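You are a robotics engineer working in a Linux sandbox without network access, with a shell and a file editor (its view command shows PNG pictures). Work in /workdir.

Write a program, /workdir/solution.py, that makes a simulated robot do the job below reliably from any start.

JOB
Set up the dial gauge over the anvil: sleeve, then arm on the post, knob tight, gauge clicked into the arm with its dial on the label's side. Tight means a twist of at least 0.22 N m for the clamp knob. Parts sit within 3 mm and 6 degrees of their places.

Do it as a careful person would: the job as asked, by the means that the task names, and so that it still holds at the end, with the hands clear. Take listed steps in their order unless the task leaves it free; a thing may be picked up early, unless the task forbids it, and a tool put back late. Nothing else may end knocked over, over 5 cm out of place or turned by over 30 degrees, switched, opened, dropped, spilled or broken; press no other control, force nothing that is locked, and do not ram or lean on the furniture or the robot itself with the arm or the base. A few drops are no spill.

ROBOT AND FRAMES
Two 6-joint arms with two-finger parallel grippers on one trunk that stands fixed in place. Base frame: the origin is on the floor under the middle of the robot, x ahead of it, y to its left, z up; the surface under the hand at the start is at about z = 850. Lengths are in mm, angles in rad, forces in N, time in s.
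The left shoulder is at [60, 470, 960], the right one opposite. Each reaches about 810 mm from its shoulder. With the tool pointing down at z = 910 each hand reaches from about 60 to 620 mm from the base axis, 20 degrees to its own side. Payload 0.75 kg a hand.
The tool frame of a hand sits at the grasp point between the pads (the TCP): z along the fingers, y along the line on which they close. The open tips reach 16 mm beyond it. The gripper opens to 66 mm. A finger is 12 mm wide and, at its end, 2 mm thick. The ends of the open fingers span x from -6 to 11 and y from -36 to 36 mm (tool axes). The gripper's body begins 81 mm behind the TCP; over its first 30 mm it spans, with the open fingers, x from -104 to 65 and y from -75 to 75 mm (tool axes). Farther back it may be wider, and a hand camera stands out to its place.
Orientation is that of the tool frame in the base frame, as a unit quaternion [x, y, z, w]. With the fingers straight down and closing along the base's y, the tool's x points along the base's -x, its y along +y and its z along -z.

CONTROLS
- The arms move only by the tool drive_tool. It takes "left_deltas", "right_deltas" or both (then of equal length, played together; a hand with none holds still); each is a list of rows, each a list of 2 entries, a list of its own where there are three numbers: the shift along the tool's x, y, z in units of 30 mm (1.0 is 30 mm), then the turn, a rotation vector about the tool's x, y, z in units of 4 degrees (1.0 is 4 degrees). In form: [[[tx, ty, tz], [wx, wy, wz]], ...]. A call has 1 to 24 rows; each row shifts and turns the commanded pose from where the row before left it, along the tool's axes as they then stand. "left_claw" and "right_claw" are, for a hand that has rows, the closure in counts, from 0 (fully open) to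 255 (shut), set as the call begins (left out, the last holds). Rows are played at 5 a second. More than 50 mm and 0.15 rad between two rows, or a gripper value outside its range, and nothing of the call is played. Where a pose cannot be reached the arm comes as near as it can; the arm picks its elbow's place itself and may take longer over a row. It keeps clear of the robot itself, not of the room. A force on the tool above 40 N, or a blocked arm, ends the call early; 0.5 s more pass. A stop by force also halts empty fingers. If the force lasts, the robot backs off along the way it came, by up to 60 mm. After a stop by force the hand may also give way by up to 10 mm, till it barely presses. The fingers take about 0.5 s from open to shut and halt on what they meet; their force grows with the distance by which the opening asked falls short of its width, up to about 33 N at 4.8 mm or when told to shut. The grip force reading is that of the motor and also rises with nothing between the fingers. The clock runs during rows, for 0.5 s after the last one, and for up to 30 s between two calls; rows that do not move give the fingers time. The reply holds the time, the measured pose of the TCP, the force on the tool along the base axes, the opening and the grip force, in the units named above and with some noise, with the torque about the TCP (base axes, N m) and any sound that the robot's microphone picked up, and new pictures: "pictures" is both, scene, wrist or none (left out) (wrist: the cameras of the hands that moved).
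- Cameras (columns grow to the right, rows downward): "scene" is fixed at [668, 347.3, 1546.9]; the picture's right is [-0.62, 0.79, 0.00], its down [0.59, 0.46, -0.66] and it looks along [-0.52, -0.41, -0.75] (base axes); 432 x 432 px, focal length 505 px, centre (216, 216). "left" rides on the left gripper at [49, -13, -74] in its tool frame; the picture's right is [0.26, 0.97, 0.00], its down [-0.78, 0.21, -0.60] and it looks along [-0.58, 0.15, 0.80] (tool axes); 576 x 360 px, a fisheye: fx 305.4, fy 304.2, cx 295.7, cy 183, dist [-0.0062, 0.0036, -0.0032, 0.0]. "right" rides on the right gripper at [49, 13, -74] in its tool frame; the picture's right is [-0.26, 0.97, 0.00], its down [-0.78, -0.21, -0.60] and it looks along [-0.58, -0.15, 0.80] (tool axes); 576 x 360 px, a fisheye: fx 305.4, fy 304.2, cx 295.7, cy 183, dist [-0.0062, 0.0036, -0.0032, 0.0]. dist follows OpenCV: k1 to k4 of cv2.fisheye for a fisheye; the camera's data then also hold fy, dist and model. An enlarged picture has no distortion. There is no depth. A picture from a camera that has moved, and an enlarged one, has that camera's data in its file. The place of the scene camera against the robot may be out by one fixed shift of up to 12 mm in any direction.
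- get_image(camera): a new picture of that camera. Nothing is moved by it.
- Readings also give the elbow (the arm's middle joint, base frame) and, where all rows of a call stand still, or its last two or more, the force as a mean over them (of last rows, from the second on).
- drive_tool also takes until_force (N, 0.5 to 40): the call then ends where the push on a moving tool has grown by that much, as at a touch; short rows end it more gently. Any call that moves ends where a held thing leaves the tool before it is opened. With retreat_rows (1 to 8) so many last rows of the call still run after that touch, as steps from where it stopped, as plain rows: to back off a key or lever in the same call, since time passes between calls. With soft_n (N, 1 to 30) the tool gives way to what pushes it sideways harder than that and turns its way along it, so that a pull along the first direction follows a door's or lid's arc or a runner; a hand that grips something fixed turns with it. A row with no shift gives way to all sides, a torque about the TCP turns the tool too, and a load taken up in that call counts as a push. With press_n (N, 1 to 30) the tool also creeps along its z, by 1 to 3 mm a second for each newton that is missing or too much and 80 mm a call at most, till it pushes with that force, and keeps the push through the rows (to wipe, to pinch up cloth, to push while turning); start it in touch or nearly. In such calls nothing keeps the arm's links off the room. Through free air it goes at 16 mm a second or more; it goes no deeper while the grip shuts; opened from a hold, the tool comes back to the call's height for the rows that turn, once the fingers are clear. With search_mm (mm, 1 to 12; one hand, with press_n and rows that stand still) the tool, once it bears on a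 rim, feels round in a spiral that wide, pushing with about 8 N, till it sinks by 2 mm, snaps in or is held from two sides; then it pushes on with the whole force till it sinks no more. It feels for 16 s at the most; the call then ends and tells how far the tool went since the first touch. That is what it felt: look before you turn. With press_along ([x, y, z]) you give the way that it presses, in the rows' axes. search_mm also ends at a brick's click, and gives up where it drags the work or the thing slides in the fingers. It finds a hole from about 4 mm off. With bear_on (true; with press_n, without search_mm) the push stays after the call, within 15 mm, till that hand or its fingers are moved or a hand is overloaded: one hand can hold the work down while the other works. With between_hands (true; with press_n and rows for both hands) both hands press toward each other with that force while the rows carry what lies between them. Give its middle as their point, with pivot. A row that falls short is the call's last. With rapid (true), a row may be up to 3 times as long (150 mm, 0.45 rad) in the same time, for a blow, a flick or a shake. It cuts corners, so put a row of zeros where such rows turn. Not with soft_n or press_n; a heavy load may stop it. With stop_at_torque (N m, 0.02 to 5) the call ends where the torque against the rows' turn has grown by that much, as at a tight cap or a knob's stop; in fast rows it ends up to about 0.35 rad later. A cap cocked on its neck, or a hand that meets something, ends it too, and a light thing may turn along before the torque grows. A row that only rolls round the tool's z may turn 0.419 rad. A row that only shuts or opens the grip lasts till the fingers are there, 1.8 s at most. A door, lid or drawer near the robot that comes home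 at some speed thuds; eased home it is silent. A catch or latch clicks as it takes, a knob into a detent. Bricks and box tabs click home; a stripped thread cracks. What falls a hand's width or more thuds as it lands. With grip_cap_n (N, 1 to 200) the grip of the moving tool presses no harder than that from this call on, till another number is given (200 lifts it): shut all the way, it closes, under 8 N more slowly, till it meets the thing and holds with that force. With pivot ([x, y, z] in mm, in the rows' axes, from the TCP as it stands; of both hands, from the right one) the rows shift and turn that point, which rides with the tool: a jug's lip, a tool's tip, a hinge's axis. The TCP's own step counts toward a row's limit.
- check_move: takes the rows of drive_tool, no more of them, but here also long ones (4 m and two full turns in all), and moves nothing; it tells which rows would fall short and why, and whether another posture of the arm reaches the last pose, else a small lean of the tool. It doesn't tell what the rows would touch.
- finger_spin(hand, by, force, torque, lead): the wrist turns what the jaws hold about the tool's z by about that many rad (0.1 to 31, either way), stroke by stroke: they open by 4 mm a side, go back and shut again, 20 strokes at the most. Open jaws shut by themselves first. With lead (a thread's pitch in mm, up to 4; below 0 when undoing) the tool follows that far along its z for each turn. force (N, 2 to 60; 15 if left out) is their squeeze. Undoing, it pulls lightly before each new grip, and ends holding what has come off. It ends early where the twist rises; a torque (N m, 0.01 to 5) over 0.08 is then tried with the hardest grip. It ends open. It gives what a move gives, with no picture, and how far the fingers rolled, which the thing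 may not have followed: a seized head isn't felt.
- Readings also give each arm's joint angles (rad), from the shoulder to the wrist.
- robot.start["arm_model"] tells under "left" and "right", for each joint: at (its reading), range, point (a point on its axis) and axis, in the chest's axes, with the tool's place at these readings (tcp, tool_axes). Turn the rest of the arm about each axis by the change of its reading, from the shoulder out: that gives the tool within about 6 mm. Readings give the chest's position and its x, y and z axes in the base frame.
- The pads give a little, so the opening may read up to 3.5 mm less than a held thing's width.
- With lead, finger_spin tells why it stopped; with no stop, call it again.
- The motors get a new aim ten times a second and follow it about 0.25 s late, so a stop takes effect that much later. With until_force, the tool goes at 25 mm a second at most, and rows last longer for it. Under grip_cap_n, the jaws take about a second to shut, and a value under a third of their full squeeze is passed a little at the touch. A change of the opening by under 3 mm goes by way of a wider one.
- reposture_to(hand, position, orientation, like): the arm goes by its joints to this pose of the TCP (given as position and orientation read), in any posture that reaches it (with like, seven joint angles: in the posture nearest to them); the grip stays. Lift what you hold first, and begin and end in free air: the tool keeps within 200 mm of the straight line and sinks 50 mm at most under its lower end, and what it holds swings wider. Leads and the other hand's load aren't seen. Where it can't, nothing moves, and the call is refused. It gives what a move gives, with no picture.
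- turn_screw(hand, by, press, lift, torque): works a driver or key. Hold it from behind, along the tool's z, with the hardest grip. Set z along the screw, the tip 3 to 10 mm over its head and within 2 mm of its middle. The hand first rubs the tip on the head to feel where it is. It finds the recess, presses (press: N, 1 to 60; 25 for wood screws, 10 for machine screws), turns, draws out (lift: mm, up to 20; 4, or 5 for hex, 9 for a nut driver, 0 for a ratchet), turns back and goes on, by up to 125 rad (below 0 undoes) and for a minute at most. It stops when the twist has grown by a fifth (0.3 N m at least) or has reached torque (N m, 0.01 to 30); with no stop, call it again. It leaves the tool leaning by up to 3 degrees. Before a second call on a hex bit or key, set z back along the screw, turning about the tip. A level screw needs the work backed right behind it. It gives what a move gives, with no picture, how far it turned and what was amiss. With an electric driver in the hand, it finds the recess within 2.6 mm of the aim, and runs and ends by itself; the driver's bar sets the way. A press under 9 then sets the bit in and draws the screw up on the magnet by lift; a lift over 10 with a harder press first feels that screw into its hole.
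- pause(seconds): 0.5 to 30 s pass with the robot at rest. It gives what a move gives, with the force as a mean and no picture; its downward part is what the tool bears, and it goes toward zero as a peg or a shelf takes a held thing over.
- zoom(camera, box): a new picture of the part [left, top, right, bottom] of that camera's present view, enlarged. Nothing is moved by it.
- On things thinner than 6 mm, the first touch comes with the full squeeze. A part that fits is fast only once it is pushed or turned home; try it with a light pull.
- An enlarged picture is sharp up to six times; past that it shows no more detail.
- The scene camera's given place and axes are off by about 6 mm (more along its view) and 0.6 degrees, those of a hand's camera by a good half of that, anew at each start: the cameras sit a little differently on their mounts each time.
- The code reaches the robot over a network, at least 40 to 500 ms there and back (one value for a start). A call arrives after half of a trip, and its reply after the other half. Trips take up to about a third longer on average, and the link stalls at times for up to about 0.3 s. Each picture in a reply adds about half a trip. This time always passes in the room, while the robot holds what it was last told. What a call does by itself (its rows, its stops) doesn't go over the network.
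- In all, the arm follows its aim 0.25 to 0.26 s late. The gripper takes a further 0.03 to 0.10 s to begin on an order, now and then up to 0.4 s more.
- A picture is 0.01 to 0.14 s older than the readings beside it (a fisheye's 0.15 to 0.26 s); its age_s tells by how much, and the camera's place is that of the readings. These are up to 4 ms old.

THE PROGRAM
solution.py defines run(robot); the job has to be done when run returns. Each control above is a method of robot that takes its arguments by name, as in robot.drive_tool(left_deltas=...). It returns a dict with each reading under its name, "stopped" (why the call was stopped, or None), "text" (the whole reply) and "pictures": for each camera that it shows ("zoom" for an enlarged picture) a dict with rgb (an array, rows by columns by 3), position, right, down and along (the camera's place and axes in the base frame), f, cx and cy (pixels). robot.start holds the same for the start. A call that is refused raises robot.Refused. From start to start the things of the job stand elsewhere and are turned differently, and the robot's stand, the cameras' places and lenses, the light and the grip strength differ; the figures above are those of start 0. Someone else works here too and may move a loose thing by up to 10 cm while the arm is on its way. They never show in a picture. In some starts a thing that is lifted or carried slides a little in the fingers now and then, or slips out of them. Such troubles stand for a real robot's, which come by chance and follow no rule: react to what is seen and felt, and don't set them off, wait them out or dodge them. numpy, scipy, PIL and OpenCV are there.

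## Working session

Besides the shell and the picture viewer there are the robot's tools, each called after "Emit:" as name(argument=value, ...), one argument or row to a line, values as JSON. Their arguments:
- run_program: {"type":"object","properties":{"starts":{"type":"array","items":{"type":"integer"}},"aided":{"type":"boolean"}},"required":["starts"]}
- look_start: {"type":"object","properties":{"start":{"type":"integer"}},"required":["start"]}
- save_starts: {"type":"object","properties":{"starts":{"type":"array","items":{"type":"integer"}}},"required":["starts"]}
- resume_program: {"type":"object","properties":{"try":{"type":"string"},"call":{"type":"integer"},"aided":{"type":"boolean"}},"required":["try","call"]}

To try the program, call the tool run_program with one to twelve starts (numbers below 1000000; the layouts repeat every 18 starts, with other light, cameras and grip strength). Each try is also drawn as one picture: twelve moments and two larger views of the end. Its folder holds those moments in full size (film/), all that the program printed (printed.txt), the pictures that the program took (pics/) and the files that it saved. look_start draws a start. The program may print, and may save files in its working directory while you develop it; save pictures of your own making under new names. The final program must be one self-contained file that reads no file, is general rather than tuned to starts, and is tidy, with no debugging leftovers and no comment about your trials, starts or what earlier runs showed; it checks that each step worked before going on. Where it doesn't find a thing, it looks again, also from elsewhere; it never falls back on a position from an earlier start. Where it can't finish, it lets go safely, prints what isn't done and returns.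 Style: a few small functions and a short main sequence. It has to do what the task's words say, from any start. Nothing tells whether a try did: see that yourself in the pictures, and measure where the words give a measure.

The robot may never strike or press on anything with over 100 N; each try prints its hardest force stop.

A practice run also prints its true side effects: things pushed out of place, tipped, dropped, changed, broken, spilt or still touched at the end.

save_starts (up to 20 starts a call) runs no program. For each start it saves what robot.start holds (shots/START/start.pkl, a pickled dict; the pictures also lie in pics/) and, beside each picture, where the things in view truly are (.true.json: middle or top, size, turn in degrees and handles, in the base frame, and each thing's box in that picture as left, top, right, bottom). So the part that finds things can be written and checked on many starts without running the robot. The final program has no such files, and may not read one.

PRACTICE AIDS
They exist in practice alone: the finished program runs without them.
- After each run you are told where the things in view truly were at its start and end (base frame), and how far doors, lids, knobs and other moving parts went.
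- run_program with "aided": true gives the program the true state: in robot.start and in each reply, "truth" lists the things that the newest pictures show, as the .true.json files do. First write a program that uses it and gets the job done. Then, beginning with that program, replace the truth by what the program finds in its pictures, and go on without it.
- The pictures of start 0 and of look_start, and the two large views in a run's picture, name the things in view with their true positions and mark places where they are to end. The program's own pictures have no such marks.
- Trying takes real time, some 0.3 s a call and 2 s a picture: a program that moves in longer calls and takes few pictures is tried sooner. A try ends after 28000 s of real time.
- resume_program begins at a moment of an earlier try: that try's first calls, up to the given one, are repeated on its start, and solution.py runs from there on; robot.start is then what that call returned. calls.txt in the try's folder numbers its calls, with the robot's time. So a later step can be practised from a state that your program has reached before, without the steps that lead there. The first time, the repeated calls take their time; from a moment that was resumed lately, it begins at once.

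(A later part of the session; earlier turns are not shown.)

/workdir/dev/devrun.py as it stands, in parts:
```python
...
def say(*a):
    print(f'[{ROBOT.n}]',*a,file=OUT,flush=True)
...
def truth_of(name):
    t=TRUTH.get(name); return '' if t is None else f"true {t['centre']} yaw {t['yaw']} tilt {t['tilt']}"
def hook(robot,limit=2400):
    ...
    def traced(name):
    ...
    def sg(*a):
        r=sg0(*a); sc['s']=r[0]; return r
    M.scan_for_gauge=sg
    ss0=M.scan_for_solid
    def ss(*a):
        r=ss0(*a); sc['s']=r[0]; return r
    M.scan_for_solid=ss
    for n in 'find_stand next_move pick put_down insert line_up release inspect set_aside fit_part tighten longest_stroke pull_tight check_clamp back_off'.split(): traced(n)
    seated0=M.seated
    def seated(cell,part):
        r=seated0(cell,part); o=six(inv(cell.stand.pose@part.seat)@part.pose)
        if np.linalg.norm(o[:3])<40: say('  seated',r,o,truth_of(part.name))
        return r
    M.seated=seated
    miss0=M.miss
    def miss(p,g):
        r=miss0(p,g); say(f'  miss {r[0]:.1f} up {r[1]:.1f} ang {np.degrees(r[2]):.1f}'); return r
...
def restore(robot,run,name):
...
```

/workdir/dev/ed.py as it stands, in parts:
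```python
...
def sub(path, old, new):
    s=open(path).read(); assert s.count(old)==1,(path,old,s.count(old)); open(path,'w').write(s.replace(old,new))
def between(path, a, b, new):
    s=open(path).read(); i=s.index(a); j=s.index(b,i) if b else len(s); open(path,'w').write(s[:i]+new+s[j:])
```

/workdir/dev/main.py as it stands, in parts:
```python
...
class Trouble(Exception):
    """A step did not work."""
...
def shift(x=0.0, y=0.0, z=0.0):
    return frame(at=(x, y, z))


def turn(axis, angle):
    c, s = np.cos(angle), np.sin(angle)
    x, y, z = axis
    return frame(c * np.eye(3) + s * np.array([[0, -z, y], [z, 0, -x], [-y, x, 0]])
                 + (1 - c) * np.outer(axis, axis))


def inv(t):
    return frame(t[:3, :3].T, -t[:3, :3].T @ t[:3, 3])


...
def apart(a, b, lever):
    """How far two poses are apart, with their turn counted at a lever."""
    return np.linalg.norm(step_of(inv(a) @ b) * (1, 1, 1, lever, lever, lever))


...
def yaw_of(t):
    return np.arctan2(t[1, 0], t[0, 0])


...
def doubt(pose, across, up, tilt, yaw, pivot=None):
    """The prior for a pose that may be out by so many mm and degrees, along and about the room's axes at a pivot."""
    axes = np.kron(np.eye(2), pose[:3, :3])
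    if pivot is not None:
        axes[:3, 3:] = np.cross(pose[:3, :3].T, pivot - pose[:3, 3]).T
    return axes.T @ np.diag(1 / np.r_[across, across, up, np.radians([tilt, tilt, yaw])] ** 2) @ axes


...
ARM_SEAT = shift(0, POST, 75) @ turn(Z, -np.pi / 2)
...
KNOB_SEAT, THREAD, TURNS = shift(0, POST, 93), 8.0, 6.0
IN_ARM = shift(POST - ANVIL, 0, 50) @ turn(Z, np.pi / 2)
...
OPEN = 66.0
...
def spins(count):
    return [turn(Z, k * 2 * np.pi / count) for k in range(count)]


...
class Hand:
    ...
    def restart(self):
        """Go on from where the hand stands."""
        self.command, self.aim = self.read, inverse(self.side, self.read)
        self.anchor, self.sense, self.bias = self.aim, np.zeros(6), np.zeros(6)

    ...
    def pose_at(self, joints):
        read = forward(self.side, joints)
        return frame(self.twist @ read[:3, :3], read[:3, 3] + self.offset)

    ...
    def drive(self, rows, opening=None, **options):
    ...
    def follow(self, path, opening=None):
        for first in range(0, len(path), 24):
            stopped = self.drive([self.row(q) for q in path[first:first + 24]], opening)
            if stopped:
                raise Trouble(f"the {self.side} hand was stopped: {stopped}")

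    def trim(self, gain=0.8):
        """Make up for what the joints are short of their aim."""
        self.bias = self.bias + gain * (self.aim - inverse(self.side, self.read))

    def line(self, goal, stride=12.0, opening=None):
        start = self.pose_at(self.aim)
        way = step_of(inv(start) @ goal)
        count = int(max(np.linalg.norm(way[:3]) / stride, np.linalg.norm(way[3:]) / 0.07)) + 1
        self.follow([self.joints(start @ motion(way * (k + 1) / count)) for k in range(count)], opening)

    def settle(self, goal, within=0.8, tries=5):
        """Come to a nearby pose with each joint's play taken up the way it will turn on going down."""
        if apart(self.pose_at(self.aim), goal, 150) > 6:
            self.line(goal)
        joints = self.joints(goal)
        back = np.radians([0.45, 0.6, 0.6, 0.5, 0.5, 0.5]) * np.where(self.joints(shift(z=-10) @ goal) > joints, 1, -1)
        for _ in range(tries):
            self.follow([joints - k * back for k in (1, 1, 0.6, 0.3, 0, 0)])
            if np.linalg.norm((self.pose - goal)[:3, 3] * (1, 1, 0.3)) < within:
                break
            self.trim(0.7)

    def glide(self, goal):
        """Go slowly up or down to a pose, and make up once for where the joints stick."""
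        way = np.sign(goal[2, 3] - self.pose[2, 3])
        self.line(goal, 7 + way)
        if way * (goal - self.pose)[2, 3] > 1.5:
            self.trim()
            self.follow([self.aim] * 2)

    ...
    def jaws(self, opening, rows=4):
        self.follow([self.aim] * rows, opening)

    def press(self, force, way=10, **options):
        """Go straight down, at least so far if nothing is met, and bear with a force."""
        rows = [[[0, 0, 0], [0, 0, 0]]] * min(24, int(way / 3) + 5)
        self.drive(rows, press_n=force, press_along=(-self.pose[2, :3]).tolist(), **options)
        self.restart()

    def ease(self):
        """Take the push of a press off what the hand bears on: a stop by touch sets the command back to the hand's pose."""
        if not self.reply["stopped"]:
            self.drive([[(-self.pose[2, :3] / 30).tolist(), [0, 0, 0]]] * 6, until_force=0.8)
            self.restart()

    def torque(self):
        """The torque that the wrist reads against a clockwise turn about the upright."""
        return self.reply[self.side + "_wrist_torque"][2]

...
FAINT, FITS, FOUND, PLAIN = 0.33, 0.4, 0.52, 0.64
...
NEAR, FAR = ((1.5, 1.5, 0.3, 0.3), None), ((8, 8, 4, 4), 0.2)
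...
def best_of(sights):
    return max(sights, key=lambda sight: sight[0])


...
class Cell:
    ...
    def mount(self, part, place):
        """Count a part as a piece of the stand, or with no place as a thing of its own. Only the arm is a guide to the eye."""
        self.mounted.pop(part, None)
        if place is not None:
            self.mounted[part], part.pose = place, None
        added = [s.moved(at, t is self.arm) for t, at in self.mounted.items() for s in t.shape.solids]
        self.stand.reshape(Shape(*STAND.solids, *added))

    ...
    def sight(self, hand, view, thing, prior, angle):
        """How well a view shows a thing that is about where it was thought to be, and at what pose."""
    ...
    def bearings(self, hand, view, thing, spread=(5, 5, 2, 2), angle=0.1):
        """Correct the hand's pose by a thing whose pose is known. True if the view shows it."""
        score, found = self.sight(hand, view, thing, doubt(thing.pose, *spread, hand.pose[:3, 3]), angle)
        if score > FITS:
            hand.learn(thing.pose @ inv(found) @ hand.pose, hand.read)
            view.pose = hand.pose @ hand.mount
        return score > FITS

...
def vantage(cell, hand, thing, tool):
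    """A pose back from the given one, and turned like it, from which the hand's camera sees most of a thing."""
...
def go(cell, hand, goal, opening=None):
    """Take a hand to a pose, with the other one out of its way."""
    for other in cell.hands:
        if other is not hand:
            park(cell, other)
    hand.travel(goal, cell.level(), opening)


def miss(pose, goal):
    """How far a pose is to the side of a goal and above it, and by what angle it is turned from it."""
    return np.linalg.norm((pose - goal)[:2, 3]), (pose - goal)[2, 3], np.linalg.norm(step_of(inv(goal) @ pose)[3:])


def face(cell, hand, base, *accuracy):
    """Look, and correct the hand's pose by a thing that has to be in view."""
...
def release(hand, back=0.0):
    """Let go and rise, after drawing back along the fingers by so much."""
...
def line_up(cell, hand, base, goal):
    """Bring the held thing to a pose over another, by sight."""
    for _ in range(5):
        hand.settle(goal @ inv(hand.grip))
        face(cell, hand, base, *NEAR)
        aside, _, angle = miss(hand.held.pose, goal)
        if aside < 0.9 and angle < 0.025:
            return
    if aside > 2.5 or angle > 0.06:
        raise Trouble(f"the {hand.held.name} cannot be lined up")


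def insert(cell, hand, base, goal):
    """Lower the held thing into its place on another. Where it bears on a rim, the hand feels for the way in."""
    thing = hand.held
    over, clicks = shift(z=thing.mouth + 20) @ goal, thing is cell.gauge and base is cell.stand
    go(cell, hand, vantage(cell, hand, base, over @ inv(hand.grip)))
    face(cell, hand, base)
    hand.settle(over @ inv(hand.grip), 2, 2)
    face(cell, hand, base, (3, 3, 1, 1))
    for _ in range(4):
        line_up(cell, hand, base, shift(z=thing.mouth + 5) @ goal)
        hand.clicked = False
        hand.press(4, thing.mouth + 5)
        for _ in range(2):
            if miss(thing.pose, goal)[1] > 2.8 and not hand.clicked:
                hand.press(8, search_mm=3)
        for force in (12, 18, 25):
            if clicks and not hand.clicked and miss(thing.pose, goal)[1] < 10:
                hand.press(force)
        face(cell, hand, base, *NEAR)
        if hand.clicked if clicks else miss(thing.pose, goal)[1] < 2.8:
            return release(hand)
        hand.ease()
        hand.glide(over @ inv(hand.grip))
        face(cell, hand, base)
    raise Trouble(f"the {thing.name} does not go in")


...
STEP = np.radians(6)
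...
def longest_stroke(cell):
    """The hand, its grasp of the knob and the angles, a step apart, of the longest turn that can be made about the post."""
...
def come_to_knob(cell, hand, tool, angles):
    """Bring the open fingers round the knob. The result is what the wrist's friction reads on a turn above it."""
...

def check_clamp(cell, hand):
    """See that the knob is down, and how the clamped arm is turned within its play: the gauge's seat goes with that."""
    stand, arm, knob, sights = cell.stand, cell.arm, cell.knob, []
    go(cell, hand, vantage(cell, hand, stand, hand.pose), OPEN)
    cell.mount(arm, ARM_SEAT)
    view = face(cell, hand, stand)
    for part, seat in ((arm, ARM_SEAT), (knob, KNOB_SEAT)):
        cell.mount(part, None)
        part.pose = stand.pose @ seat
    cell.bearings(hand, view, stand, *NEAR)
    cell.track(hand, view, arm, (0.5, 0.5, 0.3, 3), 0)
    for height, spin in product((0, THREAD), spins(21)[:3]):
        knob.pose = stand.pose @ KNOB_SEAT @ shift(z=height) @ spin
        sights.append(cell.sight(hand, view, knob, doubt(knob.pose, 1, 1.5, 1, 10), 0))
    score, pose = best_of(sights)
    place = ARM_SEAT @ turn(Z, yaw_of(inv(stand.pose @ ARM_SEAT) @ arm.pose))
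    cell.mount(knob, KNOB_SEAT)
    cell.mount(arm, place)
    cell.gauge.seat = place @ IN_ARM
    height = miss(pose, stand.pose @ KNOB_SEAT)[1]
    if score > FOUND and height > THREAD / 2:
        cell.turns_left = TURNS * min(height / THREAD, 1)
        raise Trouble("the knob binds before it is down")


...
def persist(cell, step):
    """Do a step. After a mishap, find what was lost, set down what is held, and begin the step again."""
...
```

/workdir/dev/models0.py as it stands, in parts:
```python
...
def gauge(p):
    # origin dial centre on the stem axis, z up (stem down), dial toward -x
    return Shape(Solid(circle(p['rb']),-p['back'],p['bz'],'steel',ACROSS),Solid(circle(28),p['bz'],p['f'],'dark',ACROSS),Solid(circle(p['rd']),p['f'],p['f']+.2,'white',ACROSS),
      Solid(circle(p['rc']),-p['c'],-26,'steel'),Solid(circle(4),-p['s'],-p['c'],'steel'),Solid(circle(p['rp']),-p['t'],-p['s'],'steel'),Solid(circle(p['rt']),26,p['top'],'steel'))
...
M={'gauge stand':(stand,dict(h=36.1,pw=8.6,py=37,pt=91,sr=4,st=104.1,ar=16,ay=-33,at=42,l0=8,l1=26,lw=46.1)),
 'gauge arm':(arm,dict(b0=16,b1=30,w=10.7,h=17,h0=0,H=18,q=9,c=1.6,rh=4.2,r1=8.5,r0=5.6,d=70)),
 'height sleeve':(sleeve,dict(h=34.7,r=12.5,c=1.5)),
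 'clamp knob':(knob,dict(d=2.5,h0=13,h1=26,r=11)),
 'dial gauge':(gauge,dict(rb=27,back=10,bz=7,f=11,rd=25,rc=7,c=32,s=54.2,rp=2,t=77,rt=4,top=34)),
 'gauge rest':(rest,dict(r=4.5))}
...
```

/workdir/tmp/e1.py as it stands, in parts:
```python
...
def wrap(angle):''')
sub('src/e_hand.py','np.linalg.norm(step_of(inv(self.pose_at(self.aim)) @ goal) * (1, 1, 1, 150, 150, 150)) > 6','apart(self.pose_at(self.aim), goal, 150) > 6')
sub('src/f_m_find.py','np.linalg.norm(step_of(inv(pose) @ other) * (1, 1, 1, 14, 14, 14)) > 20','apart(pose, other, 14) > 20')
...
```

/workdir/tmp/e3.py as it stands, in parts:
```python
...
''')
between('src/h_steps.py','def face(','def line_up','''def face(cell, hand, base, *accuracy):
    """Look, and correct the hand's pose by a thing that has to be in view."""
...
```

```bash
cd /workdir; cat > tmp/e4.py <<'EOF'
import sys; sys.path.insert(0,'dev')
from ed import *
between('src/e_hand.py','    def press(','    def ease','''    def press(self, force, way=10, aside=(0, 0, 0), **options):
        """Go straight down, at least so far if nothing is met, and bear with a force. Then push aside by some mm."""
        rows = [[[0, 0, 0], [0, 0, 0]]] * min(24, int(way / 3) + 5)
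        rows[3] = [(aside @ self.pose[:3, :3] / 30).tolist(), [0, 0, 0]]
        self.drive(rows, press_n=force, press_along=(-self.pose[2, :3]).tolist(), **options)
        self.restart()

''')
sub('src/h_steps.py','''        hand.settle(goal @ inv(hand.grip))
        face(cell, hand, base, *NEAR)
''','''        if hand.settle(goal @ inv(hand.grip)) > 4.5:
            raise Trouble(f"something is in the way of the {hand.held.name}")
        face(cell, hand, base, *NEAR)
''')
between('src/e_hand.py','    def settle(','    def glide','''    def settle(self, goal, within=0.8, tries=5):
        """Come to a nearby pose with each joint's play taken up the way it will turn on going down; the result is the miss."""
        if apart(self.pose_at(self.aim), goal, 150) > 6:
            self.line(goal)
        joints = self.joints(goal)
        back = np.radians([0.45, 0.6, 0.6, 0.5, 0.5, 0.5]) * np.where(self.joints(shift(z=-10) @ goal) > joints, 1, -1)
        for _ in range(tries):
            self.follow([joints - k * back for k in (1, 1, 0.6, 0.3, 0, 0)])
            off = np.linalg.norm((self.pose - goal)[:3, 3] * (1, 1, 0.3))
            if off < within:
                break
            self.trim(0.7)
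        return off

''')
sub('src/h_steps.py','''def insert(cell''','''def swing(cell, hand):
    """By what angle the arm is turned within its play on the post. The gauge's seat goes with that."""
    stand, arm = cell.stand, cell.arm
    view = face(cell, hand, stand)
    cell.mount(arm, None)
    arm.pose = stand.pose @ ARM_SEAT
    cell.bearings(hand, view, stand, (3, 3, 2, 3), 0)
    score, pose = cell.sight(hand, view, arm, doubt(arm.pose, 2, 2, 0.5, 4), 0.05)
    angle = yaw_of(inv(stand.pose @ ARM_SEAT) @ pose) if score > FITS else 0.0
    cell.mount(arm, ARM_SEAT @ turn(Z, angle))
    cell.gauge.seat = cell.mounted[arm] @ IN_ARM
    return angle


def square_up(cell, hand):
    """Push the held gauge sideways till the arm is square to the stand, and so the plunger over the middle of the anvil."""
    for _ in range(10):
        angle = swing(cell, hand)
        if abs(angle) < 0.012:
            return
        hand.press(8, aside=cell.stand.pose[:3, 0] * np.clip(-70 * angle, -2.5, 2.5))


def insert(cell''')
sub('src/h_steps.py','''        if hand.clicked if clicks else miss(thing.pose, goal)[1] < 2.8:
            return release(hand)
''','''        if clicks and hand.clicked:
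            square_up(cell, hand)
        if hand.clicked if clicks else miss(thing.pose, goal)[1] < 2.8:
            return release(hand)
''')
between('src/i_knob.py','def check_clamp',None,'''def check_clamp(cell, hand):
    """See that the knob is down on the arm."""
    stand, knob, sights = cell.stand, cell.knob, []
    go(cell, hand, vantage(cell, hand, stand, hand.pose), OPEN)
    cell.mount(knob, KNOB_SEAT)
    cell.mount(cell.arm, ARM_SEAT)
    swing(cell, hand)
    view = face(cell, hand, stand, *NEAR)
    cell.mount(knob, None)
    for height, spin in product((0, THREAD), spins(21)[:3]):
        knob.pose = stand.pose @ KNOB_SEAT @ shift(z=height) @ spin
        sights.append(cell.sight(hand, view, knob, doubt(knob.pose, 1, 1.5, 1, 10), 0))
    score, pose = best_of(sights)
    cell.mount(knob, KNOB_SEAT)
    height = miss(pose, stand.pose @ KNOB_SEAT)[1]
    if score > FOUND and height > THREAD / 2:
        cell.turns_left = TURNS * min(height / THREAD, 1)
        raise Trouble("the knob binds before it is down")
''')
sub('dev/devrun.py',"""    seated0=M.seated""","""    swing0=M.swing
    def swing(cell,hand):
        r=swing0(cell,hand); say(f'  swing {np.degrees(r):.1f}',truth_of('arm'),truth_of('stand'),truth_of('gauge')); return r
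    M.swing=swing; traced('square_up')
    seated0=M.seated""")
EOF
python3 tmp/e4.py; sh build.sh; grep checkpoint runs/032_start{50,54,43}/out.txt; cat > solution.py <<'EOF'
import sys; sys.path.insert(0,'/workdir/dev')
import devrun, main as M
from main import *
def run(robot):
    R=devrun.hook(robot,900)
    import os
    cell=devrun.restore(R,'032_start'+os.getcwd().split('start')[-1],'fit_partgauge')
    h=max(cell.hands,key=lambda h:h.pose[0,3]); M.swing(cell,h)
    M.persist(cell,M.fit_gauge)
    h=next(h for h in cell.hands if h.clicked)
    M.swing(cell,h)
    # tightness probe
    cell.mount(cell.gauge,cell.gauge.seat)
    try:
        hand,grasp,angles=M.longest_stroke(cell)
        tool=lambda angle,above=0.: cell.stand.pose@KNOB_SEAT@shift(z=above)@turn(Z,-angle)@grasp
        tq=M.come_to_knob(cell,hand,tool,angles); devrun.say('idle',np.median(tq))
        hand.settle(tool(angles[0]),1,3); hand.jaws(0)
        for k in range(1,16):
            hand.follow([hand.joints(tool(angles[0]+k*STEP/2,-8))]*2)
            devrun.say('probe',k*3,hand.torque(),devrun.truth_of('knob'),devrun.truth_of('arm'),devrun.truth_of('stand'))
            if hand.torque()>np.median(tq)+.45: break
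        hand.jaws(49); hand.glide(shift(z=80)@hand.pose)
    except Trouble as t: print(t)
EOF
python3 dev/turns.py 032
```

```text
runs/032_start50/out.txt:[23] checkpoint fit_partsleeve
runs/032_start50/out.txt:[56] checkpoint fit_partarm
runs/032_start50/out.txt:[96] checkpoint fit_partknob
runs/032_start50/out.txt:[132] checkpoint tighten
runs/032_start50/out.txt:[366] checkpoint check_clamp
runs/032_start50/out.txt:[369] checkpoint fit_partgauge
runs/032_start54/out.txt:[10] checkpoint fit_partsleeve
runs/032_start54/out.txt:[48] checkpoint fit_partarm
runs/032_start54/out.txt:[146] checkpoint fit_partknob
runs/032_start54/out.txt:[186] checkpoint tighten
runs/032_start54/out.txt:[394] checkpoint check_clamp
runs/032_start54/out.txt:[397] checkpoint fit_partgauge
runs/032_start43/out.txt:[18] checkpoint fit_partsleeve
runs/032_start43/out.txt:[51] checkpoint fit_partarm
runs/032_start43/out.txt:[88] checkpoint fit_partknob
runs/032_start43/out.txt:[119] checkpoint tighten
runs/032_start43/out.txt:[294] checkpoint check_clamp
runs/032_start43/out.txt:[297] checkpoint fit_partgauge
/032_start4 start 154 z 964.0->956.0 total 2185 idle 0.12 last 7:0.12 5:0.15 6:0.15 6:0.28 3:0.31 3:0.37 2:0.40 3:0.41 3:0.52
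032_start43 start 295 z 964.0->956.0 total 2160 idle 0.10 last 6:0.10 6:0.10 6:0.30 3:0.29 3:0.34 3:0.40 3:0.42 3:0.40 1:0.57
032_start45 start 30 z 964.0->956.0 total 2176 idle 0.12 last 6:0.16 7:0.12 5:0.13 6:0.27 6:0.37 3:0.40 3:0.41 3:0.43 2:0.64
032_start47 start 104 z 964.0->956.0 total 2162 idle 0.13 last 6:0.14 6:0.11 6:0.25 5:0.33 3:0.37 3:0.42 3:0.42 3:0.42 1:0.58
032_start49 start 181 z 964.0->956.0 total 2197 idle 0.12 last 7:0.14 1:0.09 6:0.24 6:0.26 6:0.25 6:0.12 6:0.16 6:0.25 6:0.66
032_start50 start 64 z 964.0->956.0 total 2186 idle 0.09 last 6:0.10 5:0.16 7:0.23 0:-0.03 5:0.35 3:0.37 3:0.45 2:0.49 3:0.53
032_start54 start 200 z 964.0->956.0 total 2217 idle 0.12 last 3:0.10 3:0.13 3:0.13 3:0.16 3:0.25 0:0.08 1:0.51 0:0.50 0:0.61
032_start55 start 41 z 964.0->956.0 total 2194 idle 0.10 last 6:0.06 6:0.13 6:0.18 6:0.18 6:0.13 6:0.09 6:0.13 5:0.49 3:0.61
032_start59 -
032_start60 start 98 z 964.0->956.0 total 2204 idle 0.11 last 6:0.10 6:0.10 6:0.16 6:0.19 6:0.20 6:0.08 6:0.11 6:0.13 5:0.52
032_start66 start 323 z 964.0->956.0 total 2175 idle 0.13 last 0:-0.09 6:0.14 6:0.12 6:0.16 6:0.14 6:0.15 6:0.14 6:0.14 5:0.65
032_start69 start 1 z 964.0->956.0 total 2200 idle 0.12 last 6:0.16 6:0.11 6:0.17 6:0.18 6:0.17 6:0.11 6:0.16 6:0.25 4:0.56
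```

Emit:
resume_program(
  try="032_start43",
  call=297,
  aided=true,
)

```text
start 43: the program ran to its end; ended at 792 s after 83 calls; force stops 0; side effects: none; picture: runs/033_start43/film.png
truly, at the start (base frame, mm): height sleeve middle [354.0, 181.0, 867.0], turned -174.0 degrees; gauge arm middle [297.0, 1.0, 859.0], turned 87.0 degrees; clamp knob middle [284.0, -133.0, 863.0], turned 158.0 degrees; dial gauge middle [266.0, 93.0, 860.0], turned 108.0 degrees; gauge rest middle [402.0, -134.0, 876.0], turned -114.0 degrees; gauge stand middle [405.0, 15.0, 902.0], turned -90.0 degrees; parts scale tare button middle [514.0, 145.0, 869.0], slid to -0.0 (shut 0.0, open 2.0); lot card middle [535.0, 35.0, 851.0], turned -86.0 degrees; ink pad middle [600.0, -100.0, 858.0], turned -90.0 degrees; parts scale middle [600.0, 200.0, 859.0], turned -90.0 degrees; gap gauge middle [550.0, 348.0, 882.0], turned -82.0 degrees; granite surface plate middle [550.0, 380.0, 865.0], turned -90.0 degrees
truly, at the end (base frame, mm): height sleeve middle [402.0, 55.0, 907.0], turned 134.0 degrees; gauge arm middle [404.0, 22.0, 934.0], turned -88.0 degrees; clamp knob middle [403.0, 55.0, 956.0], turned -154.0 degrees; dial gauge middle [405.0, -17.0, 952.0], turned -89.0 degrees; gauge stand middle [403.0, 17.0, 902.0], turned -89.0 degrees; parts scale tare button middle [514.0, 145.0, 869.0], slid to -0.0 (shut 0.0, open 2.0); lot card middle [535.0, 35.0, 851.0], turned -86.0 degrees; gauge rest middle [402.0, -134.0, 876.0], turned -114.0 degrees; ink pad middle [600.0, -100.0, 858.0], turned -90.0 degrees; parts scale middle [600.0, 200.0, 859.0], turned -90.0 degrees; sponge middle [700.0, 30.0, 866.0]; gap gauge middle [550.0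, 348.0, 882.0], turned -82.0 degrees; granite surface plate middle [550.0, 380.0, 865.0], turned -90.0 degrees; short shim middle [645.0, 364.0, 851.0], turned -93.0 degrees; short shim middle [661.0, 366.0, 851.0], turned -93.0 degrees
truly, parts that move: parts scale tare button slides from 0 (shut) to 2 (open) mm: -0 at the start, -0 to -0 on the way, -0 at the end
```

```bash
cd /workdir; cat runs/033_start43/printed.txt; grep -n "swing\|probe\|idle\|SQUARE\|RELEASE\|press_n\|seated\|TROUB" runs/033_start43/out.txt | sed 's/  */ /g' | cut -c1-220
```

```text
4:[298] swing -0.2 
72:[345] drive r 22 {'press_n': 4} [400.8 -12.7 990.4] err [ 1.1 1.2 -35.5] F [-0.6 0.4 2.0] tq 0.00 w 53.1 
74:[346] drive r 8 {'press_n': 8, 'search_mm': 3} [401.3 -12.3 972.4] err [-0.0 -0.0 0.0] F [ 0.6 -1.1 0.6] tq 0.09 w 53.1 stopped in row 8 (right hand): it sank and bears again, or is held from two sides; the commanded 
84:[347] SQUARE_UP right
95:[348] swing 1.2 true [404.0, 22.0, 934.0] yaw -87.0 tilt 1 true [403.0, 17.0, 902.0] yaw -89.0 tilt 0 true [406.0, -17.0, 953.0] yaw -89.0 tilt 1
96:[349] drive r 8 {'press_n': 8} [401.7 -12.8 970.1] err [-0.2 -0.0 -0.6] F [-2.6 -6.1 7.9] tq 0.19 w 53.1 
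107:[350] swing 0.4 true [404.0, 22.0, 933.0] yaw -87.0 tilt 2 true [403.0, 17.0, 902.0] yaw -89.0 tilt 0 true [405.0, -17.0, 952.0] yaw -89.0 tilt 2
108:[350] RELEASE right
117:[356] seated True [ 1.0 -0.5 -2.2 -1.8 -0.0 -1.0] true [405.0, -17.0, 952.0] yaw -89.0 tilt 1
121:[357] swing 0.7 true [404.0, 22.0, 934.0] yaw -87.0 tilt 1 true [403.0, 17.0, 902.0] yaw -89.0 tilt 0 true [405.0, -17.0, 952.0] yaw -89.0 tilt 1
141:[374] idle 0.09
145:[377] probe 3 0.51 true [402.0, 55.0, 956.0] yaw -154.0 tilt 0 true [404.0, 22.0, 934.0] yaw -88.0 tilt 1 true [403.0, 17.0, 902.0] yaw -89.0 tilt 0
147:[378] probe 6 0.7 true [403.0, 55.0, 956.0] yaw -154.0 tilt 0 true [404.0, 22.0, 934.0] yaw -88.0 tilt 1 true [403.0, 17.0, 902.0] yaw -89.0 tilt 0
```

```bash
cd /workdir; export OMP_NUM_THREADS=1 OPENBLAS_NUM_THREADS=1; (timeout 500 python3 dev/dry.py '[0,14,6,16]' 0.02 > tmp/dry.txt 2>&1 &) ; echo ok
```

```text
ok
```

Emit:
resume_program(
  try="032_start50",
  call=369,
  aided=true,
)

```text
start 50: the program crashed; ended at 2598 s after 561 calls; force stops 0; side effects: none; picture: runs/034_start50/film.png
truly, at the start (base frame, mm): height sleeve middle [281.0, -139.0, 867.0], turned -2.0 degrees; gauge arm middle [274.0, -48.0, 859.0], turned -176.0 degrees; clamp knob middle [354.0, 111.0, 863.0], turned 106.0 degrees; dial gauge middle [513.0, -107.0, 860.0], turned -45.0 degrees; gauge rest middle [353.0, -174.0, 876.0], turned -84.0 degrees; gauge stand middle [405.0, -35.0, 902.0], turned -90.0 degrees; parts scale tare button middle [514.0, 95.0, 869.0], slid to -0.0 (shut 0.0, open 2.0); lot card middle [535.0, -15.0, 851.0], turned -86.0 degrees; gap gauge middle [550.0, 298.0, 882.0], turned -82.0 degrees; parts scale middle [600.0, 150.0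, 859.0], turned -90.0 degrees; ink pad middle [611.0, -148.0, 858.0], turned -87.0 degrees; granite surface plate middle [550.0, 330.0, 865.0], turned -90.0 degrees; gauge block middle [574.0, 370.0, 884.0], turned -84.0 degrees
truly, at the end (base frame, mm): height sleeve middle [403.0, 12.0, 907.0], turned 157.0 degrees; gauge arm middle [405.0, -21.0, 934.0], turned -85.0 degrees; clamp knob middle [402.0, 13.0, 956.0], turned -44.0 degrees; dial gauge middle [323.0, -66.0, 905.0], turned 145.0 degrees; gauge stand middle [407.0, -25.0, 902.0], turned -83.0 degrees; gauge rest middle [353.0, -176.0, 876.0], turned -85.0 degrees; lot card middle [535.0, -15.0, 851.0], turned -86.0 degrees; parts scale tare button middle [514.0, 95.0, 869.0], slid to -0.0 (shut 0.0, open 2.0); ink pad middle [611.0, -148.0, 858.0], turned -87.0 degrees; sponge middle [700.0, -20.0, 866.0]; parts scale middle [600.0, 150.0, 859.0], turned -90.0 degrees; gap gauge middle [550.0, 298.0, 882.0], turned -82.0 degrees; granite surface plate middle [550.0, 330.0, 865.0], turned -90.0 degrees; rubber stamp middle [730.0, -160.0, 889.0], turned -90.0 degrees; gauge block middle [574.0, 370.0, 884.0], turned -84.0 degrees
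truly, parts that move: parts scale tare button slides from 0 (shut) to 2 (open) mm: -0 at the start, -0 to -0 on the way, -0 at the end
Trying again: there is no room for that grasp of the gauge.
Trying again: the gauge cannot be lined up.
Trying again: the gauge slipped out of the right hand.
Trying again: the gauge is not where it was.
Trying again: the gauge is not where it was.
Trying again: the gauge is not where it was.
Traceback (most recent call last):
  File "solution.py", line 9, in run
    M.persist(cell,M.fit_gauge)
    ~~~~~~~~~^^^^^^^^^^^^^^^^^^
  File "/workdir/dev/main.py", line 1577, in persist
    return step(cell)
  File "/workdir/dev/main.py", line 1616, in fit_gauge
    fit_part(cell, cell.gauge)
    ~~~~~~~~^^^^^^^^^^^^^^^^^^
  File "/workdir/dev/devrun.py", line 73, in g
    try: r=f(*a,**k)
           ~^^^^^^^^
  File "/workdir/dev/main.py", line 1429, in fit_part
    raise Impasse(f"the {part.name} was not found")
main.Impasse: the gauge was not found
```

```bash
cd /workdir; cat tmp/dry.txt; cat runs/034_start50/printed.txt; grep -n "swing\|probe\|idle\|SQUARE\|RELEASE\|press_n\|seated\|TROUB" runs/034_start50/out.txt | sed 's/  */ /g' | cut -c1-220
```

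```text
0: 328 calls 655s cpu 30 turned 6.08 sleeve on the post.
arm on the post.
knob on its stud.
knob tight.
Traceback (most recent call last):
  File "/workdir/dev/dry.py", line 51, in one
    with contextlib.redirect_stdout(out): M.run(R)
                                          ~~~~~^^^
  File "/workdir/dev/main.py", line 1625, in run
    persist(cell, todo[0][1])
    ~~~~~~~^^^^^^^^^^^^^^^^^^
  File "/workdir/dev/main.py", line 1577, in persist
    return step(cell)
  File "/workdir/dev/main.py", line 1616, in fit_gauge
    fit_part(cell, cell.gauge)
    ~~~~~~~~^^^^^^^^^^^^^^^^^^
  File "/workdir/dev/main.py", line 1434, in fit_part
    pick(cell, move)
    ~~~~^^^^^^^^^^^^
  File "/workdir/dev/dry.py", line 36, in pick
    def pick(cell,m): LAST[0]=m; return saved['pick'](cell,m)
                                        ~~~~~~~~~~~~~^^^^^^^^
  File "/workdir/dev/main.py", line 1275, in pick
    tool = size_up(cell, move)
  File "/workdir/dev/main.py", line 1264, in size_up
    check_spindle(cell, hand, view)
    ~~~~~~~~~~~~~^^^^^^^^^^^^^^^^^^
  File "/workdir/dev/main.py", line 1246, in check_spindle
    turned = with_spindle(view, gauge.pose, cell.hiders(hand, view, gauge))
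  File "/workdir/dev/main.py", line 909, in with_spindle
    edges = Edges(view, SPINDLE, turned, hiders + [(CASE, turned)])
  File "/workdir/dev/main.py", line 268, in __init__
    & (points[:, 2] > 15) & view.holds(view.project(points)))
                            ^^^^^^^^^^
AttributeError: 'V' object has no attribute 'holds'

14: 293 calls 569s cpu 24 turned 6.08 sleeve on the post.
arm on the post.
knob on its stud.
knob tight.
Traceback (most recent call last):
  File "/workdir/dev/dry.py", line 51, in one
    with contextlib.redirect_stdout(out): M.run(R)
                                          ~~~~~^^^
  File "/workdir/dev/main.py", line 1625, in run
    persist(cell, todo[0][1])
    ~~~~~~~^^^^^^^^^^^^^^^^^^
  File "/workdir/dev/main.py", line 1577, in persist
    return step(cell)
  File "/workdir/dev/main.py", line 1616, in fit_gauge
    fit_part(cell, cell.gauge)
    ~~~~~~~~^^^^^^^^^^^^^^^^^^
  File "/workdir/dev/main.py", line 1434, in fit_part
    pick(cell, move)
    ~~~~^^^^^^^^^^^^
  File "/workdir/dev/dry.py", line 36, in pick
    def pick(cell,m): LAST[0]=m; return saved['pick'](cell,m)
                                        ~~~~~~~~~~~~~^^^^^^^^
  File "/workdir/dev/main.py", line 1275, in pick
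    tool = size_up(cell, move)
  File "/workdir/dev/main.py", line 1264, in size_up
    check_spindle(cell, hand, view)
    ~~~~~~~~~~~~~^^^^^^^^^^^^^^^^^^
  File "/workdir/dev/main.py", line 1246, in check_spindle
    turned = with_spindle(view, gauge.pose, cell.hiders(hand, view, gauge))
  File "/workdir/dev/main.py", line 909, in with_spindle
    edges = Edges(view, SPINDLE, turned, hiders + [(CASE, turned)])
  File "/workdir/dev/main.py", line 268, in __init__
    & (points[:, 2] > 15) & view.holds(view.project(points)))
                            ^^^^^^^^^^
AttributeError: 'V' object has no attribute 'holds'

6: 248 calls 483s cpu 6 turned 6.08 sleeve on the post.
arm on the post.
knob on its stud.
knob tight.
Traceback (most recent call last):
  File "/workdir/dev/dry.py", line 51, in one
    with contextlib.redirect_stdout(out): M.run(R)
                                          ~~~~~^^^
  File "/workdir/dev/main.py", line 1625, in run
    persist(cell, todo[0][1])
    ~~~~~~~^^^^^^^^^^^^^^^^^^
  File "/workdir/dev/main.py", line 1577, in persist
    return step(cell)
  File "/workdir/dev/main.py", line 1616, in fit_gauge
    fit_part(cell, cell.gauge)
    ~~~~~~~~^^^^^^^^^^^^^^^^^^
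  File "/workdir/dev/main.py", line 1434, in fit_part
    pick(cell, move)
    ~~~~^^^^^^^^^^^^
  File "/workdir/dev/dry.py", line 36, in pick
    def pick(cell,m): LAST[0]=m; return saved['pick'](cell,m)
                                        ~~~~~~~~~~~~~^^^^^^^^
  File "/workdir/dev/main.py", line 1275, in pick
    tool = size_up(cell, move)
  File "/workdir/dev/main.py", line 1264, in size_up
    check_spindle(cell, hand, view)
    ~~~~~~~~~~~~~^^^^^^^^^^^^^^^^^^
  File "/workdir/dev/main.py", line 1246, in check_spindle
    turned = with_spindle(view, gauge.pose, cell.hiders(hand, view, gauge))
  File "/workdir/dev/main.py", line 909, in with_spindle
    edges = Edges(view, SPINDLE, turned, hiders + [(CASE, turned)])
  File "/workdir/dev/main.py", line 268, in __init__
    & (points[:, 2] > 15) & view.holds(view.project(points)))
                            ^^^^^^^^^^
AttributeError: 'V' object has no attribute 'holds'

16: 301 calls 598s cpu 30 turned 6.08 sleeve on the post. arm on the post. knob on its stud. knob tight. gauge clicked into the arm. 
Trying again: there is no room for that grasp of the gauge.
Trying again: the gauge cannot be lined up.
Trying again: the gauge slipped out of the right hand.
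Trying again: the gauge is not where it was.
Trying again: the gauge is not where it was.
Trying again: the gauge is not where it was.
Traceback (most recent call last):
  File "solution.py", line 9, in run
    M.persist(cell,M.fit_gauge)
    ~~~~~~~~~^^^^^^^^^^^^^^^^^^
  File "/workdir/dev/main.py", line 1577, in persist
    return step(cell)
  File "/workdir/dev/main.py", line 1616, in fit_gauge
    fit_part(cell, cell.gauge)
    ~~~~~~~~^^^^^^^^^^^^^^^^^^
  File "/workdir/dev/devrun.py", line 73, in g
    try: r=f(*a,**k)
           ~^^^^^^^^
  File "/workdir/dev/main.py", line 1429, in fit_part
    raise Impasse(f"the {part.name} was not found")
main.Impasse: the gauge was not found
4:[370] swing -2.8 
100:[405] drive r 22 {'press_n': 4} [ 364.3 -192.1 965.1] err [ 2.3 -1.5 -23.9] F [1.8 0.8 1.5] tq 0.03 w 53.2 
102:[406] drive r 8 {'press_n': 8, 'search_mm': 3} [ 362.5 -193.6 935.8] err [-0.0 -0.0 0.0] F [-0.8 -0.2 0.6] tq -0.08 w 53.2 stopped in row 8 (right hand): it sank and bears again, or is held from two sides; the comman
113:[407] RELEASE right
126:[413] TROUBLE pick there is no room for that grasp of the gauge
127:[413] TROUBLE fit_part there is no room for that grasp of the gauge
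198:[449] TROUBLE line_up the gauge cannot be lined up
199:[449] TROUBLE insert the gauge cannot be lined up
200:[449] TROUBLE fit_part the gauge cannot be lined up
233:[470] drive r 22 {'press_n': 4} [ 353.5 -188.2 932.4] err [ 2.8 -0.1 -54.0] F [-0.7 -0.3 6.2] tq -0.08 w 52.9 
245:[471] RELEASE right
335:[510] drive r 22 {'press_n': 4} [402.0 -65.4 991.4] err [ 2.6 -2.2 -34.3] F [0.2 0.6 5.1] tq -0.03 w 53.0 
337:[511] drive r 8 {'press_n': 8, 'search_mm': 3} [397.9 -66.7 976.0] err [-0.0 -0.0 -0.0] F [-0.8 0.2 -0.5] tq -0.08 w 53.0 stopped in row 8 (right hand): it sank and bears again, or is held from two sides; the command
339:[512] drive r 8 {'press_n': 8, 'search_mm': 3} [398.8 -65.1 970.8] err [ 0.0 -0.0 -0.0] F [ 0.9 3.0 -0.5] tq -0.26 w 53.0 stopped in row 8 (right hand): it sank and bears again, or is held from two sides; the command
342:[513] SQUARE_UP right
347:[514] swing -2.5 true [403.0, -22.0, 934.0] yaw -86.0 tilt 0 true [405.0, -26.0, 902.0] yaw -83.0 tilt 0 true [405.0, -61.0, 954.0] yaw -85.0 tilt 2
348:[515] drive r 8 {'press_n': 8} [399.3 -62.7 969.8] err [ 1.0 0.6 -0.6] F [-6.7 -5.9 8.7] tq 0.17 w 53.0 
353:[516] swing -2.5 true [403.0, -22.0, 934.0] yaw -86.0 tilt 0 true [405.0, -26.0, 903.0] yaw -83.0 tilt 0 true [406.0, -61.0, 954.0] yaw -86.0 tilt 1
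354:[517] drive r 8 {'press_n': 8} [398.8 -61.9 969.0] err [-0.2 0.9 -0.7] F [-8.0 -8.7 8.7] tq 0.09 w 52.8 
365:[518] swing -2.4 true [403.0, -22.0, 934.0] yaw -86.0 tilt 0 true [405.0, -26.0, 902.0] yaw -83.0 tilt 0 true [406.0, -60.0, 954.0] yaw -85.0 tilt 0
366:[519] drive r 8 {'press_n': 8} [399.2 -61.5 969.0] err [ 0.6 0.4 -0.2] F [-10.7 -10.8 8.3] tq -0.09 w 52.8 
371:[520] swing -2.3 true [404.0, -22.0, 934.0] yaw -86.0 tilt 0 true [406.0, -26.0, 903.0] yaw -83.0 tilt 0 true [406.0, -60.0, 954.0] yaw -85.0 tilt 0
372:[521] drive r 8 {'press_n': 8} [401.1 -61.3 969.3] err [2.2 0.3 0.6] F [-12.4 -12.3 10.0] tq -0.18 w 52.8 
377:[522] swing -2.2 true [405.0, -21.0, 935.0] yaw -85.0 tilt 1 true [407.0, -26.0, 903.0] yaw -83.0 tilt 1 true [408.0, -60.0, 954.0] yaw -85.0 tilt 1
378:[523] drive r 8 {'press_n': 8} [402.3 -61.4 969.4] err [3.0 0.6 0.5] F [-10.3 -10.7 9.3] tq -0.22 w 52.8 
389:[524] swing -2.3 true [407.0, -21.0, 936.0] yaw -85.0 tilt 2 true [408.0, -25.0, 904.0] yaw -83.0 tilt 2 true [410.0, -59.0, 955.0] yaw -85.0 tilt 2
390:[525] drive r 8 {'press_n': 8} [405.1 -61.3 969.7] err [2.5 0.7 0.8] F [-11.2 -10.6 8.9] tq -0.14 w 52.6 
401:[526] swing -2.3 true [409.0, -21.0, 936.0] yaw -85.0 tilt 3 true [409.0, -25.0, 905.0] yaw -83.0 tilt 3 true [412.0, -59.0, 956.0] yaw -85.0 tilt 3
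402:[527] drive r 8 {'press_n': 8} [406.2 -60.8 967.7] err [ 2.2 0.2 -0.1] F [-10.0 -10.7 8.6] tq -0.28 w 52.6 
413:[528] swing -2.1 true [410.0, -20.0, 937.0] yaw -85.0 tilt 4 true [410.0, -25.0, 905.0] yaw -83.0 tilt 4 true [414.0, -58.0, 957.0] yaw -85.0 tilt 4
414:[529] drive r 8 {'press_n': 8} [404.3 -61.2 967.8] err [3.1 0.4 0.6] F [-8.7 -8.4 8.5] tq -0.17 w 52.6 
425:[530] swing -2.1 true [412.0, -20.0, 938.0] yaw -85.0 tilt 5 true [412.0, -25.0, 906.0] yaw -83.0 tilt 5 true [417.0, -58.0, 957.0] yaw -85.0 tilt 5
426:[531] drive r 8 {'press_n': 8} [403.0 -61.9 970.1] err [2.6 0.5 0.4] F [-10.5 -10.8 8.9] tq -0.22 w 52.6 
437:[532] swing -2.0 true [414.0, -20.0, 938.0] yaw -85.0 tilt 6 true [413.0, -24.0, 907.0] yaw -83.0 tilt 6 true [419.0, -58.0, 958.0] yaw -85.0 tilt 6
438:[533] drive r 8 {'press_n': 8} [404.2 -61.9 970.0] err [2.6 0.5 0.4] F [-9.5 -9.7 9.3] tq -0.18 w 52.6 
439:[533] RELEASE right
449:[540] seated False [ -1.0 -0.4 0.2 -11.3 -0.1 -0.3] true [408.0, -59.0, 954.0] yaw -85.0 tilt 0
504:[571] drive r 22 {'press_n': 4} [ 395.3 -64.0 1013.2] err [ 0.7 -0.2 -13.5] F [-1.3 -2.5 5.3] tq 0.05 w 53.2 
506:[572] drive r 8 {'press_n': 8, 'search_mm': 3} [ 396.7 -65.6 1007.4] err [0.0 0.0 0.0] F [-0.8 -1.9 0.2] tq -0.01 w 52.9 stopped in row 8 (right hand): it sank and bears again, or is held from two sides; the commande
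508:[573] drive r 8 {'press_n': 8, 'search_mm': 3} [ 399.0 -59.8 1000.7] err [ 0.0 -0.0 0.0] F [ 0.0 -1.0 -0.8] tq 0.06 w 52.5 stopped in row 8 (right hand): it sank and bears again, or is held from two sides; the comman
544:[591] drive r 22 {'press_n': 4} [ 395.1 -62.7 1007.5] err [ 0.1 0.4 -13.2] F [-0.1 0.4 5.9] tq 0.02 w 52.5 
546:[592] drive r 8 {'press_n': 8, 'search_mm': 3} [392.5 -63.1 997.7] err [ 0.0 -0.0 -0.0] F [ 0.2 1.9 -1.2] tq -0.10 w 52.1 stopped in row 8 (right hand): it sank and bears again, or is held from two sides; the command
548:[593] drive r 8 {'press_n': 8, 'search_mm': 3} [392.6 -57.9 945.7] err [ 0.0 -0.0 0.0] F [ 0.0 -0.4 0.6] tq 0.11 w 48.6 stopped in row 8 (right hand): it sank and bears again, or is held from two sides; the commanded
549:[593] TROUBLE insert the gauge slipped out of the right hand
550:[593] TROUBLE fit_part the gauge slipped out of the right hand
598:[628] TROUBLE pick the gauge is not where it was
599:[628] TROUBLE fit_part the gauge is not where it was
688:[694] TROUBLE pick the gauge is not where it was
689:[694] TROUBLE fit_part the gauge is not where it was
778:[760] TROUBLE pick the gauge is not where it was
779:[760] TROUBLE fit_part the gauge is not where it was
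991:[930] TROUBLE fit_part the gauge was not found
```

```bash
cd /workdir; ls -l --time-style=full-iso runs/034_start50/ov | awk '{print $7,$9}' | awk 'NR%8==2' | tr '\n' ' '; ls -l --time-style=full-iso tmp/dry.txt tmp/e4.py runs/033_start43/out.txt runs/034_start50/*.* | awk '{print $7,$9}'; uptime; df -h /workdir | tail -1; ps aux --sort=-%cpu | head -5
```

```text
03:22:43.488557557 370.jpg 03:24:31.565949706 401.jpg 03:26:06.652791818 433.jpg 03:27:50.357098917 463.jpg 03:29:28.986040218 494.jpg 03:31:31.443228899 516.jpg 03:33:40.487327757 532.jpg 03:35:41.996187035 565.jpg 03:39:20.877102268 600.jpg 03:44:27.041786450 638.jpg 03:48:34.983046511 669.jpg 03:52:03.109404446 699.jpg 03:55:57.795534987 730.jpg 03:59:36.973946343 760.jpg 04:03:24.092923896 793.jpg 04:07:46.552450122 824.jpg 04:12:00.015164705 858.jpg 04:16:09.374442412 898.jpg 03:07:18.314300612 runs/033_start43/out.txt
00:00:00.000000000 runs/034_start50/calls.txt
03:22:43.505218206 runs/034_start50/ck_fit_partgauge.pkl
00:00:00.000000000 runs/034_start50/film.png
04:19:57.058239398 runs/034_start50/log.pkl
04:20:06.742239752 runs/034_start50/out.txt
04:20:06.742239752 runs/034_start50/printed.txt
03:09:03.886982140 runs/034_start50/solution.py
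03:09:26.398084770 tmp/dry.txt
02:48:49.606039567 tmp/e4.py
 04:22:14 up 19:34,  0 users,  load average: 0.05, 0.24, 0.31
/dev/vda        252G  6.6G   75G   9% /
USER       PID %CPU %MEM    VSZ   RSS TTY      STAT START   TIME COMMAND
root      5665  0.3  0.0      0     0 ?        I    Dec23   1:15 [kdamond.0]
root         1  0.2  0.3  66040 13892 ?        S<Ll Dec23   3:12 /process_api --firecracker-init --addr 0.0.0.0:2024 --max-ws-buffer-size 32768 --block-local-connections --log-vsock-port 5002 --control-vsock-port 5001 --listen-vsock-port 2024 --tcp-readiness-only --auth-required
root     10758  0.0  0.0      0     0 ?        I    02:45   0:00 [kworker/1:0-virtio_vsock]
```

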